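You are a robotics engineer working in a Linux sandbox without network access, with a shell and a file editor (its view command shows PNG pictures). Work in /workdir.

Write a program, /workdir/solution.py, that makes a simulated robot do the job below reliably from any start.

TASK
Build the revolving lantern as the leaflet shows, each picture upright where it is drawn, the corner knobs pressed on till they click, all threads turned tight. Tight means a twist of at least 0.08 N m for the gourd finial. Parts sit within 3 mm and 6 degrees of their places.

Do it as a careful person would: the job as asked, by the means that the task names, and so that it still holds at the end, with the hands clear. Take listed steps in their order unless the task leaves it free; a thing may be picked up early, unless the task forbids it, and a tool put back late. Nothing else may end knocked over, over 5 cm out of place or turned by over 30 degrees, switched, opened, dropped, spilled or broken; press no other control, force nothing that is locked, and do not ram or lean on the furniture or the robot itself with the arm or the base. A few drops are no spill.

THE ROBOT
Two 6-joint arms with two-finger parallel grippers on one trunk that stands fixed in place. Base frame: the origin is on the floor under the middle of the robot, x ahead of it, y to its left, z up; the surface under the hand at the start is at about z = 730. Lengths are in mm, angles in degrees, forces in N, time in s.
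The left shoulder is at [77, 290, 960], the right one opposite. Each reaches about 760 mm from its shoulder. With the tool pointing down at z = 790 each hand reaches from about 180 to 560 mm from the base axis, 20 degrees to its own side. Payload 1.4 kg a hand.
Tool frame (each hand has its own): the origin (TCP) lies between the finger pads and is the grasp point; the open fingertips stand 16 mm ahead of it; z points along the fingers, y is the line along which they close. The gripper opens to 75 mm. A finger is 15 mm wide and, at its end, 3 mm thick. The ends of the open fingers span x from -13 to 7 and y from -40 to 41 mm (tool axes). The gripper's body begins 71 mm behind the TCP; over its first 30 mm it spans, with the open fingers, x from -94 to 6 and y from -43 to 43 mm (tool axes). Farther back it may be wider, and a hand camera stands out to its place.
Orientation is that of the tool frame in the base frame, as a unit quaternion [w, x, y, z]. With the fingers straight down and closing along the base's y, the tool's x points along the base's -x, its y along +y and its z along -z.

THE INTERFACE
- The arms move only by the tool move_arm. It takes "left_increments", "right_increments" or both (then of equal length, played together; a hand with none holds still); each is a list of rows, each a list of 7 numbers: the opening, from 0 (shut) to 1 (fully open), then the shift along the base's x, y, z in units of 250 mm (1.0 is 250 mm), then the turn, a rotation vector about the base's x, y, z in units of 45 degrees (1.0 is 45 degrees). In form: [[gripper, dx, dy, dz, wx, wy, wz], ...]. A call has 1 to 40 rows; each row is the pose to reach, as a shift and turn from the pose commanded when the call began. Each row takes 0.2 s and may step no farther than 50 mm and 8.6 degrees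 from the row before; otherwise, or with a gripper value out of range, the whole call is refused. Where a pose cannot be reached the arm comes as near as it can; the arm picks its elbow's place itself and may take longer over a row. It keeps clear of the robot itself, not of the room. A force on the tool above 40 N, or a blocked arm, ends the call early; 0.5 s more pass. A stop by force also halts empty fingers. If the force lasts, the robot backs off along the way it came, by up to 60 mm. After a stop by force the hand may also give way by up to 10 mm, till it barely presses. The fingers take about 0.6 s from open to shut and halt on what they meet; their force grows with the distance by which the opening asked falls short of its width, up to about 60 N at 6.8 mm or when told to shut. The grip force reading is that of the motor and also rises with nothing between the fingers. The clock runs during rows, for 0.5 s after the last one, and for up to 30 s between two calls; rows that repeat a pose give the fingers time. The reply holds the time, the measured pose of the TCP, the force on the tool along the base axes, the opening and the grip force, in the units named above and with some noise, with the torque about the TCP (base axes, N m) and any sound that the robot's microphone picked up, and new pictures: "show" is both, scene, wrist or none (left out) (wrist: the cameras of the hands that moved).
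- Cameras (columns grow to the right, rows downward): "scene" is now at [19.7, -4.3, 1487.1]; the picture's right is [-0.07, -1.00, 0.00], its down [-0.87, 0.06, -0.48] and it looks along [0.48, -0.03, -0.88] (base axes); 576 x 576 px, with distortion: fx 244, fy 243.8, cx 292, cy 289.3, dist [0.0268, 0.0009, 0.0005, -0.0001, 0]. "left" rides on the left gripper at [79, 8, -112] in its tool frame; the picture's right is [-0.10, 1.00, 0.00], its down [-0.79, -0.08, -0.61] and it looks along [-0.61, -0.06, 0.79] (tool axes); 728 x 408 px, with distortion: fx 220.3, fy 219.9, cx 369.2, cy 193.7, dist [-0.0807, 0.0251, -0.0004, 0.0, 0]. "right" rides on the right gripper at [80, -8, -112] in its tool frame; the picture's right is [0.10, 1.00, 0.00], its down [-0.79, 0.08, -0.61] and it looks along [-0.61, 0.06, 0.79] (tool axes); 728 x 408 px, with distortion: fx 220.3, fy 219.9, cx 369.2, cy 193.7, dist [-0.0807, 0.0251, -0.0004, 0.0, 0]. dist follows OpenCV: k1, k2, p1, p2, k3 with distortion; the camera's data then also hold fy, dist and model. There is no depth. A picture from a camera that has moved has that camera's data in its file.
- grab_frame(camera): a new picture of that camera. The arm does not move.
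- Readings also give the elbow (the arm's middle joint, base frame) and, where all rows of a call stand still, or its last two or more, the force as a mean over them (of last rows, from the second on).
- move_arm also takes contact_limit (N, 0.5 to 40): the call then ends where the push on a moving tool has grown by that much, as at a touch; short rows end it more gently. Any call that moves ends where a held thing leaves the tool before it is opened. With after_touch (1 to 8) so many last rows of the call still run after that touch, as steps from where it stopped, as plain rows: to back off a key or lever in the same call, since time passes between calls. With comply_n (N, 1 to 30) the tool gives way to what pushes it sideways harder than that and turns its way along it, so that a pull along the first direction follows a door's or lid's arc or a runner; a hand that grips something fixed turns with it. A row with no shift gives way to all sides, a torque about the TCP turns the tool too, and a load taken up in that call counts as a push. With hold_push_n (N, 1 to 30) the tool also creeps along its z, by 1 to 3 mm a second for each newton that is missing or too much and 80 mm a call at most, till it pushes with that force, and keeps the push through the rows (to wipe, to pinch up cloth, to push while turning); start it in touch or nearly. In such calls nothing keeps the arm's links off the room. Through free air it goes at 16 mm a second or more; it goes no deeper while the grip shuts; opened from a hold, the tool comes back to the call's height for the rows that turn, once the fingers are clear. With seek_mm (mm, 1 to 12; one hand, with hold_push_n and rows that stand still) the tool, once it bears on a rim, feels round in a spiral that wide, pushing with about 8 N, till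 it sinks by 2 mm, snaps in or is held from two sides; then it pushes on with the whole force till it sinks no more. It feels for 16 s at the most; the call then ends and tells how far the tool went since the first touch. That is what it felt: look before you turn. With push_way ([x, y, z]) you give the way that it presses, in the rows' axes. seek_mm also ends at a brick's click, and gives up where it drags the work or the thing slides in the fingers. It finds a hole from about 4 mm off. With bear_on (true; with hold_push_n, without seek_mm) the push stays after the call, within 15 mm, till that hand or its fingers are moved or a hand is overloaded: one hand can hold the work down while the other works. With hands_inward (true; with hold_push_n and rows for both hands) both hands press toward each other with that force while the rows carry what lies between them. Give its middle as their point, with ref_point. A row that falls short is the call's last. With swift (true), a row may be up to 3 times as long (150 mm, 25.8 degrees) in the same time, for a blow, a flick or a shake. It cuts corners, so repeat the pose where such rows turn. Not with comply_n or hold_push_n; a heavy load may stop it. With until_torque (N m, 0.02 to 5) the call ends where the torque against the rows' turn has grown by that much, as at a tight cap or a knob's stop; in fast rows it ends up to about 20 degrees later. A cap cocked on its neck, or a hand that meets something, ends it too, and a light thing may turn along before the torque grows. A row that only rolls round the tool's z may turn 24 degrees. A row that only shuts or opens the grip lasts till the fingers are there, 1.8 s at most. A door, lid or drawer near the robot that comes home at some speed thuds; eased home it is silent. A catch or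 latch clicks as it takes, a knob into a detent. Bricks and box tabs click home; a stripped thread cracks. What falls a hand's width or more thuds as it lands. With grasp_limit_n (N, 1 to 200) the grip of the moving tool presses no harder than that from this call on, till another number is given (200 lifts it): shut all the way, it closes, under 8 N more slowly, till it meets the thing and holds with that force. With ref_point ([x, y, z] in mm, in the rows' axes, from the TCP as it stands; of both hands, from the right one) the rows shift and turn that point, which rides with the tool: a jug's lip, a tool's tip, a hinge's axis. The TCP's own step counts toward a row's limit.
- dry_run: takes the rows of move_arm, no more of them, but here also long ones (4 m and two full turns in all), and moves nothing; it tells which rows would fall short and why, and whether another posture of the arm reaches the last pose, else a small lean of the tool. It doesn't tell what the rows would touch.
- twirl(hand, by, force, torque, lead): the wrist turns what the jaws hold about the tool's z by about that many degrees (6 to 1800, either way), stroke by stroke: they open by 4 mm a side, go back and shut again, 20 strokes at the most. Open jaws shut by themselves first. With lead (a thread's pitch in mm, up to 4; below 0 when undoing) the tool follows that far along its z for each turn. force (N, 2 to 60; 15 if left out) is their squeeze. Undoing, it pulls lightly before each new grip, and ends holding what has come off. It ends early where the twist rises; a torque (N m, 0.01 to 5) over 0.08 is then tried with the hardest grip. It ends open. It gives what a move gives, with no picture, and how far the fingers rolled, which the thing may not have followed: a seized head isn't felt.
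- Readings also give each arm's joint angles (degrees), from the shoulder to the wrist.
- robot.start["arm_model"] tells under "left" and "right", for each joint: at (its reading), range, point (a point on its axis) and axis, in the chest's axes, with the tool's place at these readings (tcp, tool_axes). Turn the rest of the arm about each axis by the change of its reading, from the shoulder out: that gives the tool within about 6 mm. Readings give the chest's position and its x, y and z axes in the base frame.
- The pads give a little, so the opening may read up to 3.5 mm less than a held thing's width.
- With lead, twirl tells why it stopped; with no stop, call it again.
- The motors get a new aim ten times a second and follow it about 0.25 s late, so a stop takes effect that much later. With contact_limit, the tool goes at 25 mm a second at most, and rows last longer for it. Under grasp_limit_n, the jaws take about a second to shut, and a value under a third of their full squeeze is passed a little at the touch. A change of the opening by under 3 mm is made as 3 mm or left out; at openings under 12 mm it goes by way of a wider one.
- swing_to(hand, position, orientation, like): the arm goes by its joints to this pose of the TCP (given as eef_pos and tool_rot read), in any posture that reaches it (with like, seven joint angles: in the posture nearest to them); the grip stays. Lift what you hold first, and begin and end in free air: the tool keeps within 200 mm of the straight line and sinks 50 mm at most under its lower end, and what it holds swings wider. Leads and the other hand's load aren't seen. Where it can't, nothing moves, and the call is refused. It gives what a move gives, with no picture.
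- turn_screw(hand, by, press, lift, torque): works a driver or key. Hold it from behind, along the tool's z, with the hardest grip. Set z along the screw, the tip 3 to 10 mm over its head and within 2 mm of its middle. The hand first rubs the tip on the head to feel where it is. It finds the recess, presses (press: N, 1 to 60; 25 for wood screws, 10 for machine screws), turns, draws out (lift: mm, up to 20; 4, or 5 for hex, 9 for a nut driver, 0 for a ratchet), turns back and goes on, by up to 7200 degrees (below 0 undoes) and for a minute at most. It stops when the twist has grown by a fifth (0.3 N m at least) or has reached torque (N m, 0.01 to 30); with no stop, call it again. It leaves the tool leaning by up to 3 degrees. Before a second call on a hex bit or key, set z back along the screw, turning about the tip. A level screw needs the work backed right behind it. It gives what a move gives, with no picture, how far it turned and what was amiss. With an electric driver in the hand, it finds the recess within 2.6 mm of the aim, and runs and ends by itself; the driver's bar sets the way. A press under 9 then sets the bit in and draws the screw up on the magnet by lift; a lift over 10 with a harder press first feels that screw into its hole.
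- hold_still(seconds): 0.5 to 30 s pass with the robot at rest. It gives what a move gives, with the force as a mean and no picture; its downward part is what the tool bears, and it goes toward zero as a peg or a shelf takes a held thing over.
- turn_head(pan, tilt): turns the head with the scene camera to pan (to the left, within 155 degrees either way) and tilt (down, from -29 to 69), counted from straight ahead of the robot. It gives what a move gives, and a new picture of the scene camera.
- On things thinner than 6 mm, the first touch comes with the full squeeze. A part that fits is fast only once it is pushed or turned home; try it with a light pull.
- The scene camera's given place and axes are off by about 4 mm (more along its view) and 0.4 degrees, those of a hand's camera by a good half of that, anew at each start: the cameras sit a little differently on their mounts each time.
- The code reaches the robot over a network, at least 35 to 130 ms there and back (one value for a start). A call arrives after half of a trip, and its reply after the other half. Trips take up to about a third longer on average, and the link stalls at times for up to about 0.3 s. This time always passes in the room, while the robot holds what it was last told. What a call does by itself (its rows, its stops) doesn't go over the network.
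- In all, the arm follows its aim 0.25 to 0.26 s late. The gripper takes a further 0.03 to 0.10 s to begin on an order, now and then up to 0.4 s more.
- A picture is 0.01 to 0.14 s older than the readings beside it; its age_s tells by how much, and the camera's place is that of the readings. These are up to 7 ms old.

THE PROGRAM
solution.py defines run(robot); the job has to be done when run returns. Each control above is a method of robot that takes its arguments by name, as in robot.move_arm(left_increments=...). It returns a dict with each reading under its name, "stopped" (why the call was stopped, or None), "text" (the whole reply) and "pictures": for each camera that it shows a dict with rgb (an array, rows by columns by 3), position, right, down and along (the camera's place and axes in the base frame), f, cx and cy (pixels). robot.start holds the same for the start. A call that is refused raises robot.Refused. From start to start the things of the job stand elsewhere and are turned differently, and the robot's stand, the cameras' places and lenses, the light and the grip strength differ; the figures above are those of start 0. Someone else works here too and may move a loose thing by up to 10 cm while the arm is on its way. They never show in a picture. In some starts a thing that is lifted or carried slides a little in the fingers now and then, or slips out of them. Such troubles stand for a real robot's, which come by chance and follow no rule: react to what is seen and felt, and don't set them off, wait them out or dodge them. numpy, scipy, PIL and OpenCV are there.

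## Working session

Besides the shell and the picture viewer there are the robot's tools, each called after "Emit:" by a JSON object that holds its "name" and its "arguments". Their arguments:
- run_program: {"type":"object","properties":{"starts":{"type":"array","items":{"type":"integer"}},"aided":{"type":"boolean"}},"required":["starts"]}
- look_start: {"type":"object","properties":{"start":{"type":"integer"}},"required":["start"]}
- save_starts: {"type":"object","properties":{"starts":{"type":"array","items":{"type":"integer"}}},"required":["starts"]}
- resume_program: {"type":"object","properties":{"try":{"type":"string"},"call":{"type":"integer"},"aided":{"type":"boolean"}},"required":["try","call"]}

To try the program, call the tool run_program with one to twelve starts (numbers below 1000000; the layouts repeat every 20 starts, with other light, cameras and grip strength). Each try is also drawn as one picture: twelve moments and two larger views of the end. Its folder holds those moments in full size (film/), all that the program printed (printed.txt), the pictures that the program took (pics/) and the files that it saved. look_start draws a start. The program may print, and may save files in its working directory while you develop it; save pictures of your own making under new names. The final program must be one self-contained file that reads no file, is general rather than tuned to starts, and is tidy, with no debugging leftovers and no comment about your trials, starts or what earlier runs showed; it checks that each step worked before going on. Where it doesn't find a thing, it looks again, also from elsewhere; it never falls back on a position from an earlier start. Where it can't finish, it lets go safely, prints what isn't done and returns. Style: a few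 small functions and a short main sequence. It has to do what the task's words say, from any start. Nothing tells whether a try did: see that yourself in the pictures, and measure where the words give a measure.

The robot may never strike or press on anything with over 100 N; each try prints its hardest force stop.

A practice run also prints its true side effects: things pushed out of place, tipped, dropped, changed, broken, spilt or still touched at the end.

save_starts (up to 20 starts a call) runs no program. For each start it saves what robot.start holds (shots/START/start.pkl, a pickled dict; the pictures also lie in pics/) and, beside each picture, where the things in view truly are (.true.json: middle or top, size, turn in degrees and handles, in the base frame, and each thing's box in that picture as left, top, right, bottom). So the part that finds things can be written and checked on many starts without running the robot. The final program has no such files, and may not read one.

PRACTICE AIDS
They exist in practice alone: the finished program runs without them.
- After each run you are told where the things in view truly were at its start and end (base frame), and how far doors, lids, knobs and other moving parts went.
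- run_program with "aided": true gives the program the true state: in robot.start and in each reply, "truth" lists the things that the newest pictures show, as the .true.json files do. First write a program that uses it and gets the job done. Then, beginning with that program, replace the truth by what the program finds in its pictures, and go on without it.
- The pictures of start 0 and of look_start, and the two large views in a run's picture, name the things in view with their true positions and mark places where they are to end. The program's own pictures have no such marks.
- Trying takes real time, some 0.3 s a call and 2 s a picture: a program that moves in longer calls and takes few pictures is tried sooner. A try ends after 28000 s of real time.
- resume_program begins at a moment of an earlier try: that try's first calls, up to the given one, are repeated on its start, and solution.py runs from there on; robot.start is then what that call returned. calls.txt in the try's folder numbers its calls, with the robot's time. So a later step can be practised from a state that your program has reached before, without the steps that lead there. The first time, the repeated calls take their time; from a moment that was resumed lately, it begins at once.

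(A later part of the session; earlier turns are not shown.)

```bash
cd /workdir/dev; cat src/b_see.py src/c_parts.py
```

```text
# ---------------------------------------------------------------- pictures

def soft(value, low, high):
    return np.clip((value - low) / (high - low), 0, 1)


def red(rgb):
    r, g, b = np.moveaxis(rgb, -1, 0)
    return soft((r + b - 2 * g) / (r + g + b + 60), .01, .14) * soft((r - g) / (r + g + 40), .02, .12)


def lacquer(rgb):
    """Red paint in the light, against other colours and against the dark of a hole or a side."""
    return red(rgb) * soft(rgb[..., 0], 25, 130)


def yellow(rgb):
    r, g, b = np.moveaxis(rgb, -1, 0)
    return soft((np.minimum(r, g) - b) / (g + b + 30), .02, .18)


def gold(rgb):
    r, g, b = np.moveaxis(rgb, -1, 0)
    return soft((np.minimum(r, g) - b) / (g + b + 30), .1, .5)


def bright(rgb):
    return np.log(rgb.sum(-1) + 30)


def look_up(image, pixels):
    grid = np.clip(pixels, -9, 2000).astype('f4').reshape(len(pixels), -1, 2)
    found = cv2.remap(image, grid, None, cv2.INTER_LINEAR, borderMode=cv2.BORDER_REPLICATE)
    return found.reshape(pixels.shape[:-1] + image.shape[2:])


def colour_cast(data):
    """A camera's colour cast, from the dark greys in a picture, which are mostly the robot's own."""
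    pixels = np.asarray(data['rgb'], 'f4')[::2, ::2].reshape(-1, 3) + .5
    pixels = pixels[(pixels[:, 1] > 20) & (pixels[:, 1] < 80)]
    hues, middle = np.log(pixels / pixels[:, 1:2]), np.zeros(3, 'f4')
    for width in (.25, .15, .1, .08, .06):
        middle = np.median(hues[np.abs(hues - middle).max(1) < width], 0)
    return np.exp(middle) / np.float32((1, 1, .98))


class Picture:
    """One picture with its lens; points are given in the camera's frame."""

    def __init__(self, data, cast=1):
        self.rgb, self.levels = np.asarray(data['rgb'], 'f4') / cast, {}
        self.focal = np.array([data['f'], data.get('fy', data['f'])])
        self.middle = np.array([data['cx'], data['cy']])
        self.dist = np.array(data.get('dist', np.zeros(5)), float)
        self.size = np.array(self.rgb.shape[1::-1])
        self.eye = pose(data['position'])
        self.eye[:3, :3] = Rotation.from_matrix(np.c_[data['right'], data['down'], data['along']]).as_matrix()

    def pixels(self, points):
        flat = points[..., :2] / np.maximum(points[..., 2:], 1.)
        x, y = np.moveaxis(flat, -1, 0)
        r2 = x * x + y * y
        k1, k2, p1, p2, _ = self.dist
        skew = np.stack([2 * p1 * x * y + p2 * (r2 + 2 * x * x), p1 * (r2 + 2 * y * y) + 2 * p2 * x * y], -1)
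        return (flat * (1 + k1 * r2 + k2 * r2 * r2)[..., None] + skew) * self.focal + self.middle

    def rays(self, pixels):
        lens = np.array([[self.focal[0], 0, self.middle[0]], [0, self.focal[1], self.middle[1]], [0, 0, 1]])
        flat = cv2.undistortPointsIter(np.array(pixels, float).reshape(-1, 1, 2), lens, self.dist, None, None,
                                       (cv2.TERM_CRITERIA_COUNT, 30, 0))[:, 0]
        return np.c_[flat, np.ones(len(flat))]

    def shows(self, pixels, margin=3):
        return ((pixels > margin) & (pixels < self.size - 1 - margin)).all(-1)

    def colours(self, pixels):
        return look_up(self.rgb, pixels)

    def level(self, pixels, tint, blur):
        if (tint, blur) not in self.levels:
            self.levels[tint, blur] = cv2.GaussianBlur(tint(self.rgb).astype('f4'), (0, 0), blur)
        return look_up(self.levels[tint, blur], pixels)

    def edges(self, pixels, outward, tint, width):
        """How far outward each pixel's edge lies, where the tint falls off, and how clear it is."""
        steps = np.arange(-width - 1.5, width + 1.6, .5)
        level = tint(self.colours(pixels[:, None] + outward[:, None] * steps[:, None]))
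        fall = level[:, :-6] + level[:, 1:-5] + level[:, 2:-4] - level[:, 4:-2] - level[:, 5:-1] - level[:, 6:]
        best = (fall * (1 - .3 * (steps[3:-3] / width) ** 2)).argmax(1)
        shift, clear = steps[3:-3][best], fall[np.arange(len(best)), best] / 3
        near = np.arange(-2, 2.1, .5)
        for _ in range(2):
            rgb = self.colours(pixels[:, None] + outward[:, None] * (shift[:, None] + near)[..., None])
            contrast = rgb[:, 0] - rgb[:, -1]
            share = ((rgb - rgb[:, -1:]) * contrast[:, None]).sum(-1) / (contrast ** 2).sum(-1).clip(1)[:, None]
            shift = shift + np.clip(share.clip(0, 1).sum(1) * .5 - 2.25, -.75, .75)
        return shift, soft(clear, .1, .4) * soft(norm(contrast), 8, 30)


class Shape:
    """A body of convex pieces, and flat marks on it: loops with the tint inside if counterclockwise from above.

    Both are given with the tint that sets them off, or pieces with None if their outline is not to be looked for.
    """

    def __init__(self, solids, marks=()):
        self.solids, self.marks = list(solids), list(marks)
        self.pieces = [piece for piece, _ in solids]

    def __add__(self, other):
        return Shape(self.solids + other.solids, self.marks + other.marks)

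    def moved(self, frame, traced=True):
        return Shape([(Piece(carry(frame, piece.corners)), tint if traced else None) for piece, tint in self.solids],
                     [(carry(frame, loop), tint) for loop, tint in self.marks if traced])

    def cloud(self):
        return np.vstack([piece.cloud() for piece in self.pieces])

    def samples(self, picture, frame, covers=(), spacing=3.):
        """Visible points on its edges, their directions and tints; frame and covers are in the camera's frame."""
        eye = inv(frame)[:3, 3]
        loops = [(piece.outline(eye), tint, piece) for piece, tint in self.solids if tint]
        loops += [(loop, tint, None) for loop, tint in self.marks]
        points, ways, tints = [], [], []
        for loop, tint, own in loops:
            sides = np.roll(loop, -1, 0) - loop
            sight = loop + sides / 2 - eye
            length = norm(np.cross(sides, unit(sight))) / norm(sight) * picture.focal[0]
            ends = np.r_[0, np.cumsum(length)]
            count = int(np.clip(ends[-1] / spacing, 10, 240))
            along = (np.arange(count) + .5) * ends[-1] / count
            side = np.searchsorted(ends, along) - 1
            point = loop[side] + sides[side] * ((along - ends[side]) / length[side])[:, None]
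            way = unit(sides[side])
            outside = point + unit(np.cross(point - eye, way)) * -.004 * norm(point - eye)[:, None]
            seen = np.ones(count, bool)
            for piece in self.pieces:
                if piece is not own:
                    seen &= ~(piece.blocks(eye, outside, 9.) if own else piece.blocks(eye, point, .995))
            points.append(point[seen])
            ways.append(way[seen])
            tints += [tint] * seen.sum()
        points, ways, tints = np.vstack(points), np.vstack(ways), np.array(tints, object)
        ahead = carry(frame, points)
        seen = picture.shows(picture.pixels(ahead)) & (ahead[:, 2] > 10)
        seen &= ~hidden(ahead, covers)
        return points[seen], ways[seen], tints[seen]


def hidden(points, covers, margin=.008):
    """Which points (camera frame) lie behind, or within an angle of, the covers: (shape, frame) pairs."""
    out = np.zeros(len(points), bool)
    nudges = margin * np.array([(1, 0, 0), (-1, 0, 0), (0, 1, 0), (0, -1, 0)])
    spread = (points + nudges[:, None] * points[:, 2:]).reshape(-1, 3)
    for shape, frame in covers:
        back = inv(frame)
        local = carry(back, spread)
        for piece in shape.pieces:
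            out |= piece.blocks(back[:3, 3], local, .995).reshape(4, -1).any(0)
    return out


def normals(picture, frame, points, ways):
    pixels = picture.pixels(carry(frame, points))
    way = unit(picture.pixels(carry(frame, points + .1 * ways)) - pixels)
    return pixels, np.c_[-way[:, 1], way[:, 0]]


def fit(picture, shape, place, spread, start, covers=(), widths=(4, 3, 2, 1.5)):
    """Fits unknowns of covariance spread so that the shape's edges meet those in the picture.

    place(unknowns) is the shape's frame in the camera's. Blur may shift all edges of a tint a little in or out.
    Returns the unknowns, their covariance and the share of the edges that was found.
    """
    points, ways, tints = shape.samples(picture, place(start), covers)
    if len(points) < 8:
        return start, spread, 0.
    count, kinds = len(start), list(dict.fromkeys(tints))
    swell = np.array([tints == tint for tint in kinds], float).T
    prior = block_diag(np.linalg.inv(spread), np.eye(len(kinds)) / .25 ** 2)
    x = np.r_[start, np.zeros(len(kinds))]
    for width in widths:
        pixels, outward = normals(picture, place(x[:count]), points, ways)
        shift, weight = np.zeros(len(pixels)), np.zeros(len(pixels))
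        for tint in kinds:
            these = tints == tint
            shift[these], weight[these] = picture.edges(pixels[these], outward[these], tint, width)
        shift -= swell @ x[count:]
        nudged = np.array([picture.pixels(carry(place(x[:count] + step), points)) for step in .01 * np.eye(count)])
        slopes = np.c_[((nudged - pixels) * outward).sum(-1).T / .01, swell]
        step = np.zeros(len(x))
        for scale in np.geomspace(width / 2, width / 5, 4):
            trust = weight / (1 + ((shift - slopes @ step) / scale) ** 2) / max(scale, .6) ** 2
            information = prior + slopes.T @ (slopes * trust[:, None])
            step = np.linalg.solve(information, slopes.T @ (trust * shift) - prior @ x)
        x = x + step
    share = np.mean((np.abs(shift - slopes @ step) < .8) & (weight > .25))
    return x[:count], np.linalg.inv(information)[:count, :count], share


def search(picture, shape, frames, covers=(), reach=2.5):
    """How well the shape matches the picture in each of many frames near to the first."""
    points, ways, tints = shape.samples(picture, frames[0], covers, spacing=6.)
    if not len(points):
        return np.zeros(len(frames))
    turns, places = frames[:, :3, :3].transpose(0, 2, 1), frames[:, None, :3, 3]
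    pixels = picture.pixels(points @ turns + places)
    way = unit(picture.pixels((points + .1 * ways) @ turns + places) - pixels)
    outward = np.stack([-way[..., 1], way[..., 0]], -1) * reach
    score = np.zeros(len(frames))
    for tint in set(tints):
        these = tints == tint
        inner, outer = (picture.level(pixels[:, these] + side * outward[:, these], tint, reach / 2) for side in (-1, 1))
        score += ((inner - outer).clip(-.3, .6) * picture.shows(pixels[:, these])).sum(1)
    return score / len(points)


def poses(twists):
    """Many poses at once, from rows of a shift and a rotation vector."""
    out = np.tile(np.eye(4), (len(twists), 1, 1))
    out[:, :3, :3], out[:, :3, 3] = Rotation.from_rotvec(twists[:, 3:], degrees=True).as_matrix(), twists[:, :3]
    return out


def find(picture, shape, place, spread, covers=()):
    """Like fit, for one shape, but first tries many values of the unknowns."""
    frame = place(np.zeros(len(spread)))
    nudged = [inv(frame) @ place(step) for step in .1 * np.eye(len(spread))]
    slopes = np.array([np.r_[change[:3, 3], turn_of(change)] for change in nudged]) / .1
    draws = np.random.default_rng(0).normal(size=(1500, len(spread))) @ np.linalg.cholesky(spread).T
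    draws[0], best = 0, np.zeros(len(spread))
    for scale, reach in ((1.2, 3.), (.3, 2.)):
        trials = best + scale * draws
        best = trials[search(picture, shape, frame @ poses(trials @ slopes), covers, reach).argmax()]
    return fit(picture, shape, place, spread, best, covers)


# ---------------------------------------------------------------- the parts, each in its own frame with z up

TABLE, TRAY, DECK = 730., 736., 754.
CORNERS = ((60, 60), (-60, 60), (-60, -60), (60, -60))
WELLS = ((33, 0), (-33, 0))

BASE = Shape([(block(75, 75, -14, 0), None)], [
    (loop, lacquer) for loop in [oblong(75, 75, 0), ring(4.05, 0)[::-1]]
    + [oblong(5.1, 5.1, 0, *corner)[::-1] for corner in CORNERS] + [ring(19.6, 0, *well)[::-1] for well in WELLS]])
CANDLE = Shape([(turned((17.5, 0), (19, 1.5), (19, 25)), None)], [(ring(18, 25), bright)])
SPINDLE = Shape([(turned((6, 14), (6, 99)), yellow), (turned((2.5, 0), (4, 3), (4, 14)), yellow),
                 (turned((2.7, 99), (2.7, 117), (1, 122)), None)])
SPINDLE_HOLDER = Shape([(block(11, 11, 0, 10), yellow)])
DRUM = Shape([(turned((7, 50), (7, 64)), yellow), (turned((40.5, 0), (40.5, 52)), None)],
             [(ring(40.5, 52), bright), (ring(3, 64)[::-1], bright)])
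WHEEL = Shape([(turned((40, 0), (40, 7)), yellow), (turned((7, 0), (7, 17)), None)], [(ring(7, 17), red), (ring(3, 17)[::-1], lacquer)])
POST = Shape([(block(9, 9, 14, 138), yellow), (Piece([*oblong(3.5, 3.5, 0), *block(5, 5, 2, 14).corners]), yellow),
              (turned((4, 138), (4, 152), (2, 160)), yellow)])
POST_HOLDER = Shape([(block(12, 12, 0, 10), yellow)])
PANEL = Shape([(block(54.5, 1.5, 0, 124), yellow)])
ROOF = Shape([(block(75, 75, 0, 8), None), (turned((8.5, 8), (8.5, 20)), None), (turned((3, 20), (3, 30)), None)], [
    (loop, lacquer) for loop in [oblong(75, 75, 8)] + [ring(4.6, 8, *corner)[::-1] for corner in CORNERS]
    + [oblong(20, 20, 8, x * 29 / 60, y * 29 / 60)[::-1] for x, y in CORNERS]])
KNOB = Shape([(turned((9, 0), (9, 4), (9, 12), (7, 18), (4, 22), (1, 23)), gold)])
FINIAL = Shape([(turned((8, 0), (12.5, 5), (12.5, 12), (8, 17)), gold), (turned((5, 17), (7, 23), (5, 29), (1, 34)), gold)])

FINGER = [(x, y, z) for z, low, high, thick in ((16, -3, 7, 3), (-14, -19, 7, 13), (-48, -45, 7, 24.5), (-71, -48, 7, 24.5))
          for x in (low, high) for y in (0, thick)]
FINGERS = [Shape([(Piece(np.array(FINGER) * (1, side, 1)), None)]) for side in (1, -1)]
PALM = Shape([(Piece([(x, y, z) for x in (-94, 7) for y in (-46, 46) for z in (-67, -240)]), None)])
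HOUSING = Shape([(Piece([(x, y, z) for x, z in ((97, -96), (113, -117), (80, -150), (0, -200), (0, -110))
                         for y in (-32, 32)]), None)])
STAND = Shape([(block(125, 440, 800, 866, x=38), None)] + [(block(62, 62, 860, 1200, 66, y), None) for y in (300, -300)])


def hand(width):
    """The gripper's shapes with their frames in the tool's frame."""
    return [(FINGERS[0], at(y=width / 2)), (FINGERS[1], at(y=-width / 2)), (PALM, at())]
```

```bash
cd /workdir/dev; cat src/d_arm.py
```

```text
# ---------------------------------------------------------------- the arms

JOINTS = [0, 1, 3, 4, 5, 6]
DOWN = pose(turn=(0, 180, 0))
OPENING = 75.
BACKLASH = np.array([.18, .08, .05, .03, .1, .06])
FRICTION = np.array([.42, 1.4, .95, .55, .6, .6])
PLAY = np.array([.08, .1, .1, .12, .1, .1])


class Trouble(Exception):
    """A step that did not work."""


class Arm:
    """One arm. Its joints' true angles differ from the readings by offsets that are learnt from pictures."""

    def __init__(self, robot, side):
        self.robot, self.side = robot, side
        model, chest = robot.start['arm_model'][side], np.array(robot.start['chest position'])
        self.zero, self.limits = np.array(model['at'])[JOINTS], np.array(model['range'], float)[JOINTS]
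        self.limits += (3, -3)
        self.limits[2, 0] = 22
        self.pivots, self.axes = np.array(model['point'])[JOINTS] + chest, unit(np.array(model['axis'])[JOINTS])
        self.rest = pose(model['tcp'] + chest)
        self.rest[:3, :3] = Rotation.from_matrix(np.transpose(model['tool_axes'])).as_matrix()
        self.mount = inv(self.rest) @ Picture(robot.start['pictures'][side]).eye
        self.cast = colour_cast(robot.start['pictures'][side])
        self.read, self.sent, self.slack = self.zero.copy(), self.zero.copy(), np.zeros(6)
        self.lead = np.array([-FRICTION, FRICTION])
        self.opening = self.width = robot.start[side + '_gripper_width']
        self.reply, self.load = robot.start, []
        # joint offsets, shift and turn of the camera on its mount, passing play of the joints, the base's place and yaw
        self.errors = np.zeros(21)
        self.spread = np.diag(np.r_[1, .8, .8, 2, 2, 3, 2, 2, 2, .2, .2, .2, PLAY, 1, 1, 1] ** 2)

    def chain(self, angles):
        """The tool's pose at these angles, and how it moves for each degree of each joint."""
        frame, pivots, axes = np.eye(4), np.zeros((6, 3)), np.zeros((6, 3))
        for j, change in enumerate(angles - self.zero):
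            pivots[j], axes[j] = carry(frame, self.pivots[j]), frame[:3, :3] @ self.axes[j]
            swing = pose(turn=self.axes[j] * change)
            swing[:3, 3] = self.pivots[j] - swing[:3, :3] @ self.pivots[j]
            frame = frame @ swing
        frame = frame @ self.rest
        return frame, np.c_[np.radians(np.cross(axes, frame[:3, 3] - pivots)), axes].T

    def offsets(self, errors=None):
        errors = self.errors if errors is None else errors
        return errors[:6] + errors[12:18] - self.slack

    def tool(self, errors=None):
        return self.chain(self.read + self.offsets(errors))[0]

    def lens(self, errors=None):
        """The camera's pose in the tool's frame."""
        errors = self.errors if errors is None else errors
        return pose(errors[6:9]) @ self.mount @ pose(turn=errors[9:12])

    def eye(self, errors=None):
        return self.tool(errors) @ self.lens(errors)

    def solve(self, goal, angles=None, strict=4.):
        """The readings at which the tool truly is at goal, and by how much they miss it."""
        if angles is None:
            way = goal[:2, 3] - self.pivots[0, :2]
            heading = np.degrees(np.arctan2(way[1], way[0]))
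            roll = wrap(heading - yaw_of(goal @ pose(turn=(0, 180, 0))))
            angles = np.array([heading * self.axes[0, 2], 30, 80, 50, 90, np.clip(roll, -110, 110) * self.axes[0, 2]])
        weights, offsets = np.array([1, 1, 1, strict, strict, strict]), self.offsets()
        for _ in range(25):
            frame, slopes = self.chain(angles + offsets)
            miss = np.r_[goal[:3, 3] - frame[:3, 3], turn_of(goal @ inv(frame))] * weights
            if norm(miss) < .03:
                break
            slopes = slopes * weights[:, None]
            step = slopes.T @ np.linalg.solve(slopes @ slopes.T + .01 * np.eye(6), miss)
            angles = np.clip(angles + step * min(1, 25 / np.abs(step).max()), *self.limits.T)
        return angles, norm(miss)

    def note(self, reply):
        """Takes in a reply; the TCP's reading refines the rounded joint angles."""
        angles = np.array(reply[self.side + '_joint angles'])[JOINTS]
        frame, slopes = self.chain(angles)
        slopes = slopes[:3]
        miss = reply[self.side + '_eef_pos'] - frame[:3, 3]
        angles = angles + slopes.T @ np.linalg.solve(slopes @ slopes.T + 6 * np.eye(3), miss)
        self.slack = np.clip(self.slack + angles - self.read, -BACKLASH, BACKLASH)
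        self.read, self.reply, self.width = angles, reply, reply[self.side + '_gripper_width']

    def send(self, path, still=3, **options):
        """Plays a list of commanded joint angles, a row each."""
        path = [np.clip(angles, *(self.limits + (-2.5, 2.5)).T) for angles in path]
        rows, last = [], self.sent
        for angles in path:
            before, after = self.chain(last)[0], self.chain(angles)[0]
            count = int(max(norm(after[:3, 3] - before[:3, 3]) / 42, norm(turn_of(after @ inv(before))) / 7.5)) + 1
            rows += list(np.linspace(last, angles, count + 1)[1:])
            last = angles
        rows += [last] * still
        while rows:
            start, steps = self.chain(self.sent)[0], []
            while rows and len(steps) < 40 and (not steps or norm(steps[-1][4:]) < 3.3):
                self.sent = rows.pop(0)
                frame = self.chain(self.sent)[0]
                steps.append([float(self.opening / OPENING), *((frame[:3, 3] - start[:3, 3]) / 250).tolist(),
                              *(turn_of(frame @ inv(start)) / 45).tolist()])
            self.note(self.robot.move_arm(**{self.side + '_increments': steps}, **options))
            if self.reply['stopped']:
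                self.sent = self.read.copy()
                raise Trouble(f'{self.side} arm stopped: {self.reply["stopped"]}')

    def follow(self, path, free=True, still=3, **options):
        """Leads the joints' readings along path, each pushed just far enough ahead to beat its friction."""
        path = np.array([self.read, *path])
        moves = np.diff(path, axis=0)
        ways = np.zeros_like(moves)
        for i in range(len(moves)):
            ahead = path[min(i + 3, len(moves))] - path[i]
            ways[i] = np.where(np.abs(ahead) > .03, np.sign(ahead), ways[i - 1])
        leads = self.lead.mean(0) + ways * (self.lead[1] - self.lead[0]) / 2
        self.send(path[1:] + leads, still, **options)
        if free:
            moved = (self.read - path[max(0, len(path) - 6)]) * ways[-1] > .12
            short = (path[-1] - self.read) * ways[-1] > .06
            change = np.clip(path[-1] - self.read, -1, 1) * np.where(moved, .4, short * .8)
            self.lead[0] += change * np.where(ways[-1] < 0, 1, .15)
            self.lead[1] += change * np.where(ways[-1] > 0, 1, .15)

    def line(self, goal, step):
        """Joint readings along the straight line from where the tool is to goal."""
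        start, angles, path = self.tool(), self.read, []
        shift, turn = goal[:3, 3] - start[:3, 3], turn_of(goal @ inv(start))
        count = int(max(norm(shift), norm(turn) * 5) / step) + 1
        for share in np.arange(1, count + 1) / count:
            frame = pose(turn=turn * share) @ start
            frame[:3, 3] = start[:3, 3] + shift * share
            angles, miss = self.solve(frame, angles)
            path.append(angles)
        if miss > 3:
            raise Trouble(f'{self.side} arm cannot reach {goal[:3, 3].round()}')
        return path

    def move(self, goal, step=15., **options):
        """Goes straight to goal, slowing down at the end."""
        path = self.line(goal, step)
        last = path[-2] if len(path) > 1 else self.read
        self.follow(path[:-1] + [last + (path[-1] - last) * share for share in (.5, .8, 1)], **options)

    def gap(self, tool, cloud, width, load=()):
        """How far the hand and its load keep from the points of cloud, the robot's stand and the trays."""
        bodies = [*hand(width), (HOUSING, at()), *load]
        own = np.vstack([carry(tool @ frame, piece.corners) for shape, frame in bodies[2:] for piece in shape.pieces])
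        skin = np.vstack([own, carry(tool, HOUSING.cloud[::5]), carry(tool, PALM.cloud[::15])])
        gaps = [own[:, 2].min() - TRAY] + [piece.gap(skin).min() - 8 for piece in STAND.pieces]
        cloud = cloud[norm(cloud - tool[:3, 3]) < 260]
        if len(cloud):
            gaps += [piece.gap(carry(inv(tool @ frame), cloud)).min() for shape, frame in bodies for piece in shape.pieces]
        return min(gaps)

    def route(self, stops):
        """Joint readings for each row of a way through stops, eased at each."""
        path = []
        for start, end in zip(stops, stops[1:]):
            before, after = self.chain(start)[0], self.chain(end)[0]
            rows = max(np.abs((end - start) / (5, 5, 6, 7, 7, 7.5)).max(), norm(turn_of(after @ inv(before))) / 7,
                       norm(after[:3, 3] - before[:3, 3]) / 38)
            if rows > .02:
                speeds = np.minimum(np.arange(1., rows + 3.5), 3)
                speeds = np.minimum(speeds, speeds[::-1])
                path += [start + (end - start) * share for share in np.cumsum(speeds) / speeds.sum()]
        return path or [stops[-1]]

    def raised(self, angles, height):
        frame = self.chain(angles + self.offsets())[0]
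        return angles if frame[2, 3] > height else self.solve(at(z=height - frame[2, 3]) @ frame, angles, 1.)[0]

    def swing(self, end, cloud=np.zeros((0, 3))):
        """Goes by the joints, as high as it takes to clear the points of cloud."""
        def gaps(path):
            return [self.gap(self.chain(angles + self.offsets())[0], cloud, max(self.width, self.opening), self.load)
                    for angles in path]

        wanted, best = min(22, min(gaps([self.read, end])) - 1), None
        low = min(self.chain(angles)[0][2, 3] for angles in (self.read, end))
        for height in np.r_[0, np.arange(low + 40, 1130, 35)]:
            path = self.route([self.read, self.raised(self.read, height), self.raised(end, height), end])
            fine = np.vstack([np.linspace(a, b, 3)[1:] for a, b in zip([self.read, *path], path)])
            least = min(gaps(fine))
            if best is None or least > best[0]:
                best = least, path
            if least >= wanted:
                break
        log('swing', self.side, round(wanted), round(best[0]), round(height), len(best[1]))
        if best[0] < min(wanted, 5):
            raise Trouble(f'{self.side} arm finds no free way')
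        self.follow(best[1])

    def stoop(self, goal, sink=0., rise=20., step=4., axis=(0, 0, 1), gain=.8):
        """Comes onto goal from above, and on by sink, in one even move in which no joint has to break free late."""
        end = self.solve(goal, self.read)[0]
        heights = np.linspace(rise, 0, int(round(rise / step)) + 1)
        heights = np.r_[heights, np.linspace(0, -sink, int(np.ceil(sink / step)) + 1)[1:]]
        path = np.array([self.solve(at(*height * np.array(axis)) @ goal, end)[0] for height in heights])
        moves = end - path[0]
        ways = np.where(moves < -.3, -1, 1)
        path -= ways * np.maximum(.9 - moves * ways, 0) * soft(heights, rise * .3, rise)[:, None]
        path += ways * BACKLASH - self.slack
        back = np.array(self.route([self.read, path[0]]))
        back += np.where(path[0] > self.read, self.lead[1], self.lead[0])
        self.send([*back, *(path + np.where(ways > 0, self.lead[1], self.lead[0]))])
        if not sink:
            self.lead[(ways > 0).astype(int), range(6)] += gain * np.clip(path[-1] - self.read, -.6, .6)
        return path[-1] - self.read

    def trim(self, goal, point=(0, 0, 0), within=.35, tries=4):
        """Brings a point of the tool over its place at goal, with the joints that can make small steps."""
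        target = carry(goal, point)
        for _ in range(tries):
            frame, slopes = self.chain(self.read + self.offsets())
            miss = np.r_[target - carry(frame, point), turn_of(goal @ inv(frame))]
            if norm(miss[:2]) < within and abs(miss[2]) < 2 and norm(miss[3:]) < 1.2:
                break
            slopes[:3] += np.radians(np.cross(slopes[3:].T, frame[:3, :3] @ point)).T
            weights = np.array([1, 1, .15, .3, .3, .5])
            used = np.ones(6, bool) if abs(miss[2]) > 2 or norm(miss[3:]) > 1.2 else np.array([1, 0, 0, 1, 1, 1], bool)
            slopes = slopes[:, used] * weights[:, None]
            step = np.zeros(6)
            step[used] = np.linalg.solve(slopes.T @ slopes + np.diag(np.array([9, .2, .2, .1, .1, .1])[used]),
                                         slopes.T @ (miss * weights))
            step += np.where(np.abs(step) > .04, np.sign(step) * BACKLASH - self.slack, -step)
            self.follow([self.read + step], still=4)

    def grip(self, width, **options):
        self.opening = width
        self.send([self.sent], still=6, **options)
        return self.width

    def photo(self):
        return Picture(self.robot.grab_frame(camera=self.side)['pictures'][self.side], self.cast)

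    def site(self, errors=None):
        """The lantern's frame, on the deck of its base."""
        x, y, yaw = (self.errors if errors is None else errors)[18:]
        return at(x, y, DECK, yaw)

    def expect(self, site, shift, turn):
        """Forgets where the lantern was."""
        self.errors[18:] = *site[:2, 3], yaw_of(site)
        self.spread[18:], self.spread[:, 18:] = 0, 0
        self.spread[18:, 18:] = np.diag([shift, shift, turn]) ** 2

    def sight(self, picture, shape, covers=(), drift=0.):
        """Learns from a picture of the lantern, which may have drifted by some mm. Tells whether it was seen."""
        self.errors[12:18], self.spread[12:18], self.spread[:, 12:18] = 0, 0, 0
        self.spread += np.diag(np.r_[np.zeros(12), PLAY, drift, drift, drift / 2] ** 2)
        covers = [(cover, inv(self.lens()) @ frame) for cover, frame in [*covers, *hand(self.width)]]
        change, spread, share = find(picture, shape, lambda x: inv(self.eye(self.errors + x)) @ self.site(self.errors + x),
                                     self.spread, covers)
        log('sight', self.side, round(share, 2), self.errors + change)
        if share > .45:
            self.errors, self.spread = self.errors + change, spread
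        return share > .45
```

```bash
cd /workdir/dev; cat src/e_hand.py xlib.py x3.py x5.py x6.py; cat fake.py fits.py
```

```text
# ---------------------------------------------------------------- handling a part

PINCH = (2, 0, 9)


@dataclasses.dataclass
class Kind:
    """How a kind of part is handled; heights are in its own frame."""
    name: str
    shape: Shape
    period: float       # it is gripped and set alike after this turn about z
    pinch: float        # height of the grip
    width: float        # what the jaws then hold
    opening: float
    squeeze: float
    pitches: tuple      # how far the fingers may lean from the vertical, the best first
    lift: float         # rise that takes it out of its holder or seat
    lean: float = .3    # how crooked it may stand
    holder: Shape = Shape([])


def aim(point, yaw, pitch=0., back=0., lean=0.):
    """The tool's pose with the fingertips' pinch on a point or back from it, pitched towards yaw."""
    return at(*point, yaw) @ pose(turn=(lean, -pitch, 0)) @ DOWN @ at(z=-back) @ at(*-np.array(PINCH))


def locate(arm, picture, shape, frame, sigmas, covers=(), pivot=0.):
    """Refines a shape's frame, given in the tool's, from a picture. Returns it and the share of edges found."""
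    back = inv(arm.lens())

    def moved(x):
        return frame @ at(z=pivot) @ pose(x[:3], x[3:]) @ at(z=-pivot)

    covers = [(cover, back @ place) for cover, place in [*covers, *hand(arm.width)]]
    x, _, share = find(picture, shape, lambda x: back @ moved(x), np.diag(np.square(sigmas)), covers)
    log('locate', round(share, 2), x)
    return moved(x), share


def effort(arm, goals, cloud, width):
    """How awkward it is for the arm to take these poses in turn."""
    total, angles = 0, None
    for goal in goals:
        angles, miss = arm.solve(goal, angles)
        room = np.minimum(angles - arm.limits[:, 0], arm.limits[:, 1] - angles)
        total += 20 * miss + (np.maximum(12 - room, 0) ** 2).sum() / 20 + abs(angles[5]) / 60
        if miss > 5:
            return total + 1000
        total += max(12 - arm.gap(goal, cloud, width), 0) ** 2
    return total


def pick(arm, kind, frame, grip, cloud):
    """Lifts the part that stands about at frame, and returns its frame in the tool's."""
    arm.opening = kind.opening
    arm.swing(arm.solve(frame @ grip @ at(z=-70))[0], cloud)
    tool, free = arm.tool(), 3 if kind.period > 15 or kind.holder.solids else .01
    seen, share = locate(arm, arm.photo(), kind.shape + kind.holder, inv(tool) @ frame, (6, 6, 1, kind.lean, kind.lean, free))
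    frame = tool @ seen
    goal = frame @ grip
    arm.move(goal @ at(z=-16))
    arm.trim(goal @ at(z=-16), PINCH, within=.7, tries=2)
    arm.move(goal, 5)
    log('at grip', (inv(goal) @ arm.tool())[:3, 3], turn_of(inv(goal) @ arm.tool()))
    width = arm.grip(0, grasp_limit_n=kind.squeeze)
    held = inv(arm.tool()) @ frame
    log('gripped', kind.name, width, arm.reply[arm.side + '_gripper_force'], (inv(goal) @ arm.tool())[:3, 3])
    arm.move(at(z=kind.lift) @ goal, 6)
    arm.load = [(kind.shape, held)]
    return held, frame


def regard(arm, kind, held, lantern, sigmas):
    """Looks at the lantern and at the part in the hand, and returns that part's frame in the tool's."""
    picture = arm.photo()
    held, share = locate(arm, picture, kind.shape, held, sigmas, pivot=kind.pinch)
    arm.load = [(kind.shape, held)]
    arm.sight(picture, lantern, arm.load, drift=.5)
    return held


def place(arm, kind, held, seat, depth, lantern, cloud):
    """Sets the held part into its seat, which it enters depth above its end."""
    def goal(rise):
        return arm.site() @ at(z=rise) @ seat @ inv(held)

    arm.swing(arm.solve(goal(depth + 28))[0], cloud)
    arm.move(goal(depth + 9), 7)
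    for sigmas in ((1.5, 1.5, 1.5, 1.5, 1.5, 1.5), (.3, .3, .3, .3, .3, .3)):
        held = regard(arm, kind, held, lantern, sigmas)
        log('off', (inv(arm.site() @ seat) @ arm.tool() @ held)[:3, 3], turn_of(inv(arm.site() @ seat) @ arm.tool() @ held))
        arm.move(goal(depth + 4), 3)
        arm.trim(goal(depth + 4), held[:3, 3])
        log('trimmed', (inv(arm.site() @ seat) @ arm.tool() @ held)[:3, 3], turn_of(inv(arm.site() @ seat) @ arm.tool() @ held))
    arm.move(goal(-2), 2, free=False)
    log('down', (inv(arm.site() @ seat) @ arm.tool() @ held)[:3, 3], turn_of(inv(arm.site() @ seat) @ arm.tool() @ held))
    return held


KINDS = {kind.name: kind for kind in (
    Kind('candle', CANDLE, 15, 24, 38, 58, 15, (0, 15), 25),
    Kind('spindle', SPINDLE, 15, 78, 12, 36, 30, (20, 10, 30, 0), 25, 1., SPINDLE_HOLDER),
    Kind('drum', DRUM, 15, 61, 14, 32, 20, (0, 15), 25),
    Kind('wheel', WHEEL, 15, 15.5, 14, 32, 20, (0, 15), 25),
    Kind('post', POST, 90, 108, 18, 40, 40, (20, 30, 10, 0), 25, 1., POST_HOLDER),
    Kind('panel', PANEL, 180, 110, 3, 26, 30, (30, 20, 40), 25, 3.),
    Kind('roof', ROOF, 90, 17, 16, 36, 50, (0, 15), 25),
    Kind('knob', KNOB, 15, 11, 18, 38, 40, (20, 10, 0, 30), 25),
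    Kind('finial', FINIAL, 15, 12, 22, 42, 20, (0,), 25))}


PARK = np.array([-40, 5, 85, 80, 90, -20.])
NAMES = {'tin candle': 'candle', 'lantern spindle': 'spindle', 'paper shadow drum': 'drum', 'foil vane wheel': 'wheel', 'bamboo post': 'post',
         'lantern roof': 'roof', 'corner knob': 'knob', 'gourd finial': 'finial'}
def truths(reply):
    T = {}
    for t in reply.get('truth', []): T.setdefault(t['name'], []).append(t)
    return T
def tframe(t): return at(*t['centre'][:2], t['foot_top_z'][0], t['yaw'])
def things(T):
    out = {}
    for n, ts in T.items():
        if n == 'lantern base': continue
        for i, t in enumerate(sorted(ts, key=lambda t: t['centre'][0] - t['centre'][1] * .3)):
            if 'panel' in n: out[n.split()[1]] = ('panel', tframe(t))
            else: out[NAMES[n] + str(i)] = (NAMES[n], tframe(t))
    for i in range(4): out[f'knob{i}'] = ('knob', out[f'post{i}'][1] @ at(58, 0, 0))
    if 'finial0' not in out: out['finial0'] = ('finial', at(0, -52) @ out['spindle0'][1])
    return out
def cloud_of(W, but=None, a=None):
    c = [carry(f, KINDS[k].shape.cloud) for n, (k, f) in W.items() if n != but]
    if a is not None: c.append(carry(a.site(), BASE.cloud))
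    return np.vstack(c)
def learn(a, views, cloud, shape=BASE, drift=0.):
    for yaw, pitch, back, lean in views:
        g = aim(a.site()[:3, 3], yaw, pitch, back, lean)
        q, miss = a.solve(g)
        if miss > 25 or a.gap(g, cloud, 75) < 20: log('skip', yaw, pitch, back, miss); continue
        a.swing(q, cloud); a.sight(a.photo(), shape, drift=drift)
def shift_base(a, x, y, cloud):
    s = a.site(); turn = -wrap(yaw_of(s), 90)
    best = None
    for yaw in (wrap(yaw_of(s) + 90 + 180 * k) for k in (0, 1)):
        for pitch in (0, 10, -10, 20, -20):
            g = aim((*s[:2, 3], DECK - 2), yaw, pitch); h = at(x, y, 0, turn) @ at(*-s[:2, 3]) @ g
            miss = max(a.solve(f)[1] for f in (g, h, at(z=25) @ g))
            if best is None or miss + abs(pitch) * .01 < best[0]: best = miss + abs(pitch) * .01, g, h
    log('shift', best[0]); _, g, h = best
    a.opening = 50; a.swing(a.solve(at(z=35) @ g)[0], cloud); a.sight(a.photo(), BASE)
    g = a.site() @ inv(s) @ g; a.move(g, 6)
    log('width', a.grip(0, grasp_limit_n=25))
    a.move(at(z=6) @ g, 3); a.move(at(z=6) @ h, 18); a.move(h, 2); a.grip(45); a.move(at(z=50) @ h, 12)
    a.expect(at(x, y, DECK, yaw_of(s) + turn), 4, 2); a.sight(a.photo(), BASE)
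def setup(robot):
    T = truths(robot.start); B = T['lantern base'][0]
    L, R = Arm(robot, 'left'), Arm(robot, 'right')
    for a in (L, R): a.swing(PARK)
    r = robot.grab_frame(camera='scene'); T = truths(r); log({n: len(t) for n, t in T.items()}); W = things(T); cloud = cloud_of(W)
    R.expect(at(*B['centre'][:2], DECK, B['yaw']), 3, 1)
    learn(R, [(20, 15, 150, 0), (70, 15, 110, 10), (-30, 15, 110, -10)], cloud)
    shift_base(R, max(W['candle0'][1][0, 3] - 5, 340), -55, cloud)
    learn(R, [(30, 25, 90, 0), (90, 0, 80, 10), (-50, 0, 110, -10)], cloud)
    R.swing(PARK, cloud)
    L.expect(R.site(), 3, 1)
    learn(L, [(-40, 15, 180, 0), (0, 20, 150, -10), (-90, 10, 140, 10), (20, 0, 80, 0), (-20, 25, 80, 0)], cloud)
    for a in (L, R): log(a.side, a.errors, np.sqrt(np.diag(a.spread)))
    return L, R, W
def save(L, R, W, name='state.pkl'):
    _pk.dump({a.side: {k: v for k, v in vars(a).items() if k not in ('robot', 'reply', 'load')} for a in (L, R)} | {'W': W}, open(name, 'wb'))
    log('SAVED', name, max(L.reply['t'], R.reply['t']))
def restore(robot):
    import base64
    st = _pk.loads(base64.b64decode(STATE)); arms = []
    for side in ('left', 'right'):
        a = Arm.__new__(Arm); vars(a).update(st[side]); a.robot, a.reply, a.load = robot, robot.start, []; arms.append(a)
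    return *arms, st['W']
def best_grip(a, kind, frame, cloud, pitches=None, yaws=None):
    opts = []
    for i, pitch in enumerate(pitches or kind.pitches):
        for yaw in yaws or np.arange(0, 360, max(kind.period, 30)):
            g = aim((0, 0, kind.pinch), yaw + (0 if kind.name != 'panel' else 0), pitch)
            opts.append((i * 3 + effort(a, [frame @ g @ at(z=-70), frame @ g, at(z=kind.lift) @ frame @ g], cloud, kind.opening), yaw, pitch, g))
    b = min(opts, key=lambda o: o[0]); log('grip', kind.name, b[:3]); return b[3]
def plan(a, kind, frame, seat, depth, cloud):
    opts = []
    yaws = np.arange(0, 360, max(kind.period, 30))
    for i, pitch in enumerate(kind.pitches):
        gs = [aim((0, 0, kind.pinch), y, pitch) for y in yaws]
        e1 = [effort(a, [frame @ g @ at(z=-70), frame @ g, at(z=kind.lift) @ frame @ g], cloud, kind.opening) for g in gs]
        e2 = [effort(a, [a.site() @ at(z=h) @ seat @ g for h in (depth + 28, 0)], cloud, kind.opening) for g in gs]
        opts.append((i * 3 + min(e1) + min(e2), pitch, yaws[np.argmin(e1)], yaws[np.argmin(e2)]))
    b = min(opts); log('plan', kind.name, np.array(b))
    return aim((0, 0, kind.pinch), b[2], b[1]), seat @ at(yaw=b[3] - b[2])
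def offs(a, seat, held):
    f = inv(a.site() @ seat) @ a.tool() @ held; return np.r_[f[:3, 3], turn_of(f)]
def run(robot):
    L, R, W = setup(robot)
    L.swing(PARK, cloud_of(W))
    save(L, R, W)
def run(robot):
    L, R, W = restore(robot); lantern = BASE
    jobs = [('candle0', at(33, 0, -13), 13), ('candle1', at(-33, 0, -13), 13), ('spindle0', at(0, 0, -14), 14), ('drum0', at(0, 0, 35), 23), ('wheel0', at(0, 0, 99), 9),
            ('post0', at(60, -60, -14), 14), ('post1', at(60, 60, -14), 14), ('post2', at(-60, -60, -14), 14), ('post3', at(-60, 60, -14), 14)]
    for name, seat, depth in jobs[:3] + jobs[5:7]:
        k, frame = W.pop(name); kind = KINDS[k]; a, o = (R, L) if frame[1, 3] < 0 else (L, R); log('=====', name)
        cloud = np.vstack([cloud_of(W), carry(a.site(), lantern.cloud)])
        if name == 'post0': R.swing(PARK, cloud); L.expect(L.site(), 2, 1)
        grip, seat = plan(a, kind, frame, seat, depth, cloud)
        held, frame = pick(a, kind, frame, grip, np.vstack([cloud, carry(frame, kind.shape.cloud)]))
        held = place(a, kind, held, seat, depth, lantern, cloud)
        for z in (-6, -10, -14):
            a.send([a.solve(at(z=-4) @ a.chain(a.sent + a.offsets())[0], a.sent)[0]], still=4); log('press', offs(a, seat, held), a.reply[a.side + '_ft_force'])
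        h2 = regard(a, kind, held, lantern, (1, 1, 1, 1, 1, 1)); log('seen', offs(a, seat, h2))
        a.follow([a.read], free=False)
        a.load = []; a.grip(kind.opening); a.move(a.tool() @ at(z=-70)); lantern = lantern + kind.shape.moved(seat, False)
        pic = a.photo(); a.sight(pic, lantern, drift=1)
        locate(a, pic, kind.shape, inv(a.tool()) @ a.site() @ seat, (1, 1, 3, 1, 1, 1))
        save(L, R, W, f'state{_N[0]}.pkl')
def run(robot):
    L, R, W = restore(robot); cloud = cloud_of(W)
    def raw(a, g):
        r = a.reply; q = np.array(r[a.side + '_joint angles'])[JOINTS]; f = a.chain(q)[0]; w = r[a.side + '_tool_rot']
        F = np.eye(4); F[:3, :3] = Rotation.from_quat([*w[1:], w[0]]).as_matrix(); c = a.chain(a.sent)[0]
        log('q', q, 'sent-q', a.sent - q, 'pos-fk', r[a.side + '_eef_pos'] - f[:3, 3], 'rot-fk', turn_of(F @ inv(f)), 'pos-cmd', r[a.side + '_eef_pos'] - c[:3, 3], r[a.side + '_ft_force'])
    a = L; g = aim((400, -116, 860), 0, 30)
    a.swing(a.solve(at(z=20) @ g)[0], cloud); a.stoop(g)
    for k in range(4): a.send([a.sent], still=1); raw(a, g)
    for step in (4, 2, 7):
        log('same', step)
        for k in range(7): a.stoop(g, gain=0, step=step); raw(a, g)
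    log('ramp')
    for k in range(16): a.send([a.sent + (0, 0, .15, 0, 0, 0)], still=2); raw(a, g)
"""kinematics-only run of a built solution: fake.py start [grep]"""
import sys,types,pickle,json,numpy as np,os,time
def load(start=0,path='/workdir/solution.py'):
    src=open(path).read().split('# ================= development hooks')[0]
    m=types.ModuleType('S');sys.modules['S']=m;m._pk=pickle;m._FITS=[];m._N=[0,0];m.LOG=[];m.ROWS=[0]
    np.set_printoptions(precision=1,suppress=True,linewidth=200)
    m.log=lambda *a:m.LOG.append(' '.join(map(str,a)))
    open('/tmp/S_fake.py','w').write(src);exec(compile(src,'/tmp/S_fake.py','exec'),m.__dict__)
    st=pickle.load(open(f'/workdir/shots/{start}/start.pkl','rb'))
    def follow(s,path,free=True,still=3,**k): s.read=s.sent=np.array(path[-1]);m.ROWS[0]+=len(path)+still+2.5
    def grip(s,w,**k): s.opening=s.width=w or 15;m.ROWS[0]+=9;return s.width
    m.Arm.follow=follow;m.Arm.send=follow;m.Arm.grip=grip;m.Arm.photo=lambda s:m.Picture(st['pictures'][s.side])
    m.find=lambda pic,shape,place,spread,covers=(),**k:(np.zeros(len(spread)),spread,1.)
    class R:
        start=st
        class Refused(Exception): pass
    return m,R()
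if __name__=='__main__':
    os.chdir('/tmp');m,r=load(int(sys.argv[1]));t=time.time()
    try: m.run(r)
    finally: print('\n'.join(l for l in m.LOG if not l.startswith(('locate','sight','at grip','gripped','shown'))));print('cpu',time.time()-t,'sim',m.ROWS[0]*.2)
"""helpers to look at recorded fits"""
import sys,glob,json,pickle,os,numpy as np,cv2,viz
np.set_printoptions(precision=2,suppress=True,linewidth=200)
def shape_of(S,n):
    if isinstance(n,dict):
        if n['shape'] not in ('LANTERN','PART'): return eval(n['shape'],vars(S))
        return S.Shape([(S.Piece(c),t and getattr(S,t)) for c,t in n['solids']],[(l,getattr(S,t)) for l,t in n['marks']])
    return eval(n,vars(S)) if isinstance(n,str) else S.Shape([(S.Piece(c),None) for c in n])
def load(S,run):
    d=glob.glob(f'/workdir/runs/{run}*')[0];F=pickle.load(open(d+'/fits.pkl','rb'));pics=[]
    for j in sorted(glob.glob(d+'/pics/*.json')):
        if '.true' in j: continue
        pics.append((np.array(json.load(open(j))['position']),j.replace('.json','.png')))
    casts={}
    for f in F:
        f['file']=min(pics,key=lambda p:np.linalg.norm(p[0]-f['eye'][:3,3]))[1];f['run']=os.path.basename(d)
        cam=f['file'].split('_')[-1][:-4]
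        if cam not in casts: casts[cam]=S.colour_cast(viz.loadpic(sorted(glob.glob(d+f'/pics/*_{cam}.png'))[0]))
        f['cast']=casts[cam]
    return F
def pic(S,f): return S.Picture(viz.loadpic(f['file']),f['cast'])
def covers(S,f): return [(shape_of(S,n),fr) for n,fr in f['covers']]
def refit(S,f,shape=None,key='prior',scale=1):
    shape=shape or shape_of(S,f);P=pic(S,f);place=lambda x:f[key]@S.pose(x[:3],x[3:])
    x,c,sh=S.find(P,shape,place,f['spread']*scale**2+1e-6*np.eye(6),covers(S,f));return P,place(x),x,c,sh
def profile(S,P,frame,half,z0,z1,sc=8,text='',gain=1.,shape=None):
    eye=S.inv(frame)[:3,3];u=S.unit(np.cross((0,0,1.),eye));U,Z=np.meshgrid(np.arange(-half,half,1/sc),np.arange(z1,z0,-1/sc))
    im=(P.colours(P.pixels(S.carry(frame,U[...,None]*u+Z[...,None]*np.array((0,0,1.)))))*gain)[:,:,::-1].clip(0,255).astype('u1').copy()
    step=5 if sc>=5 else 10
    for z in range(int(np.ceil(z0/step))*step,int(z1),step):
        r=int((z1-z)*sc);im[min(r,len(im)-1),::6]=(0,255,255);cv2.putText(im,str(z),(0,r),0,.35,(0,255,255))
    for x in range(-int(half/step)*step,int(half),step): im[::6,int((x+half)*sc)]=(0,255,255) if x else (255,0,255)
    cv2.putText(im,text+f' el{np.degrees(np.arctan2(eye[2]-(z0+z1)/2,np.hypot(*eye[:2]))):.0f}',(25,10),0,.4,(255,255,255));return im
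if __name__=='__main__':
    # fits.py run sel cols size [re]
    S=viz.module('abcde');F=load(S,sys.argv[1]);sel=sys.argv[2].split(',');cols=int(sys.argv[3]);sz=int(sys.argv[4]);ims=[]
    for i,f in enumerate(F):
        if not(sel==['all'] or str(f['call']) in sel or any(s.isalpha() and s in str(f['shape']) for s in sel)): continue
        P=pic(S,f);fr,sh=f['post'],f['share']
        if len(sys.argv)>5: P,fr,x,c,sh=refit(S,f);print(f['call'],f['shape'][:20],round(sh,2),x,np.sqrt(np.diag(c)))
        ims.append(viz.overlay(S,P,[(shape_of(S,f),fr,covers(S,f))],size=(sz,sz),text=f"{f['call']} {os.path.basename(f['file'])[:3]} {f['shape'][:12]} {sh:.2f}"))
    viz.sheet(ims,cols)
```

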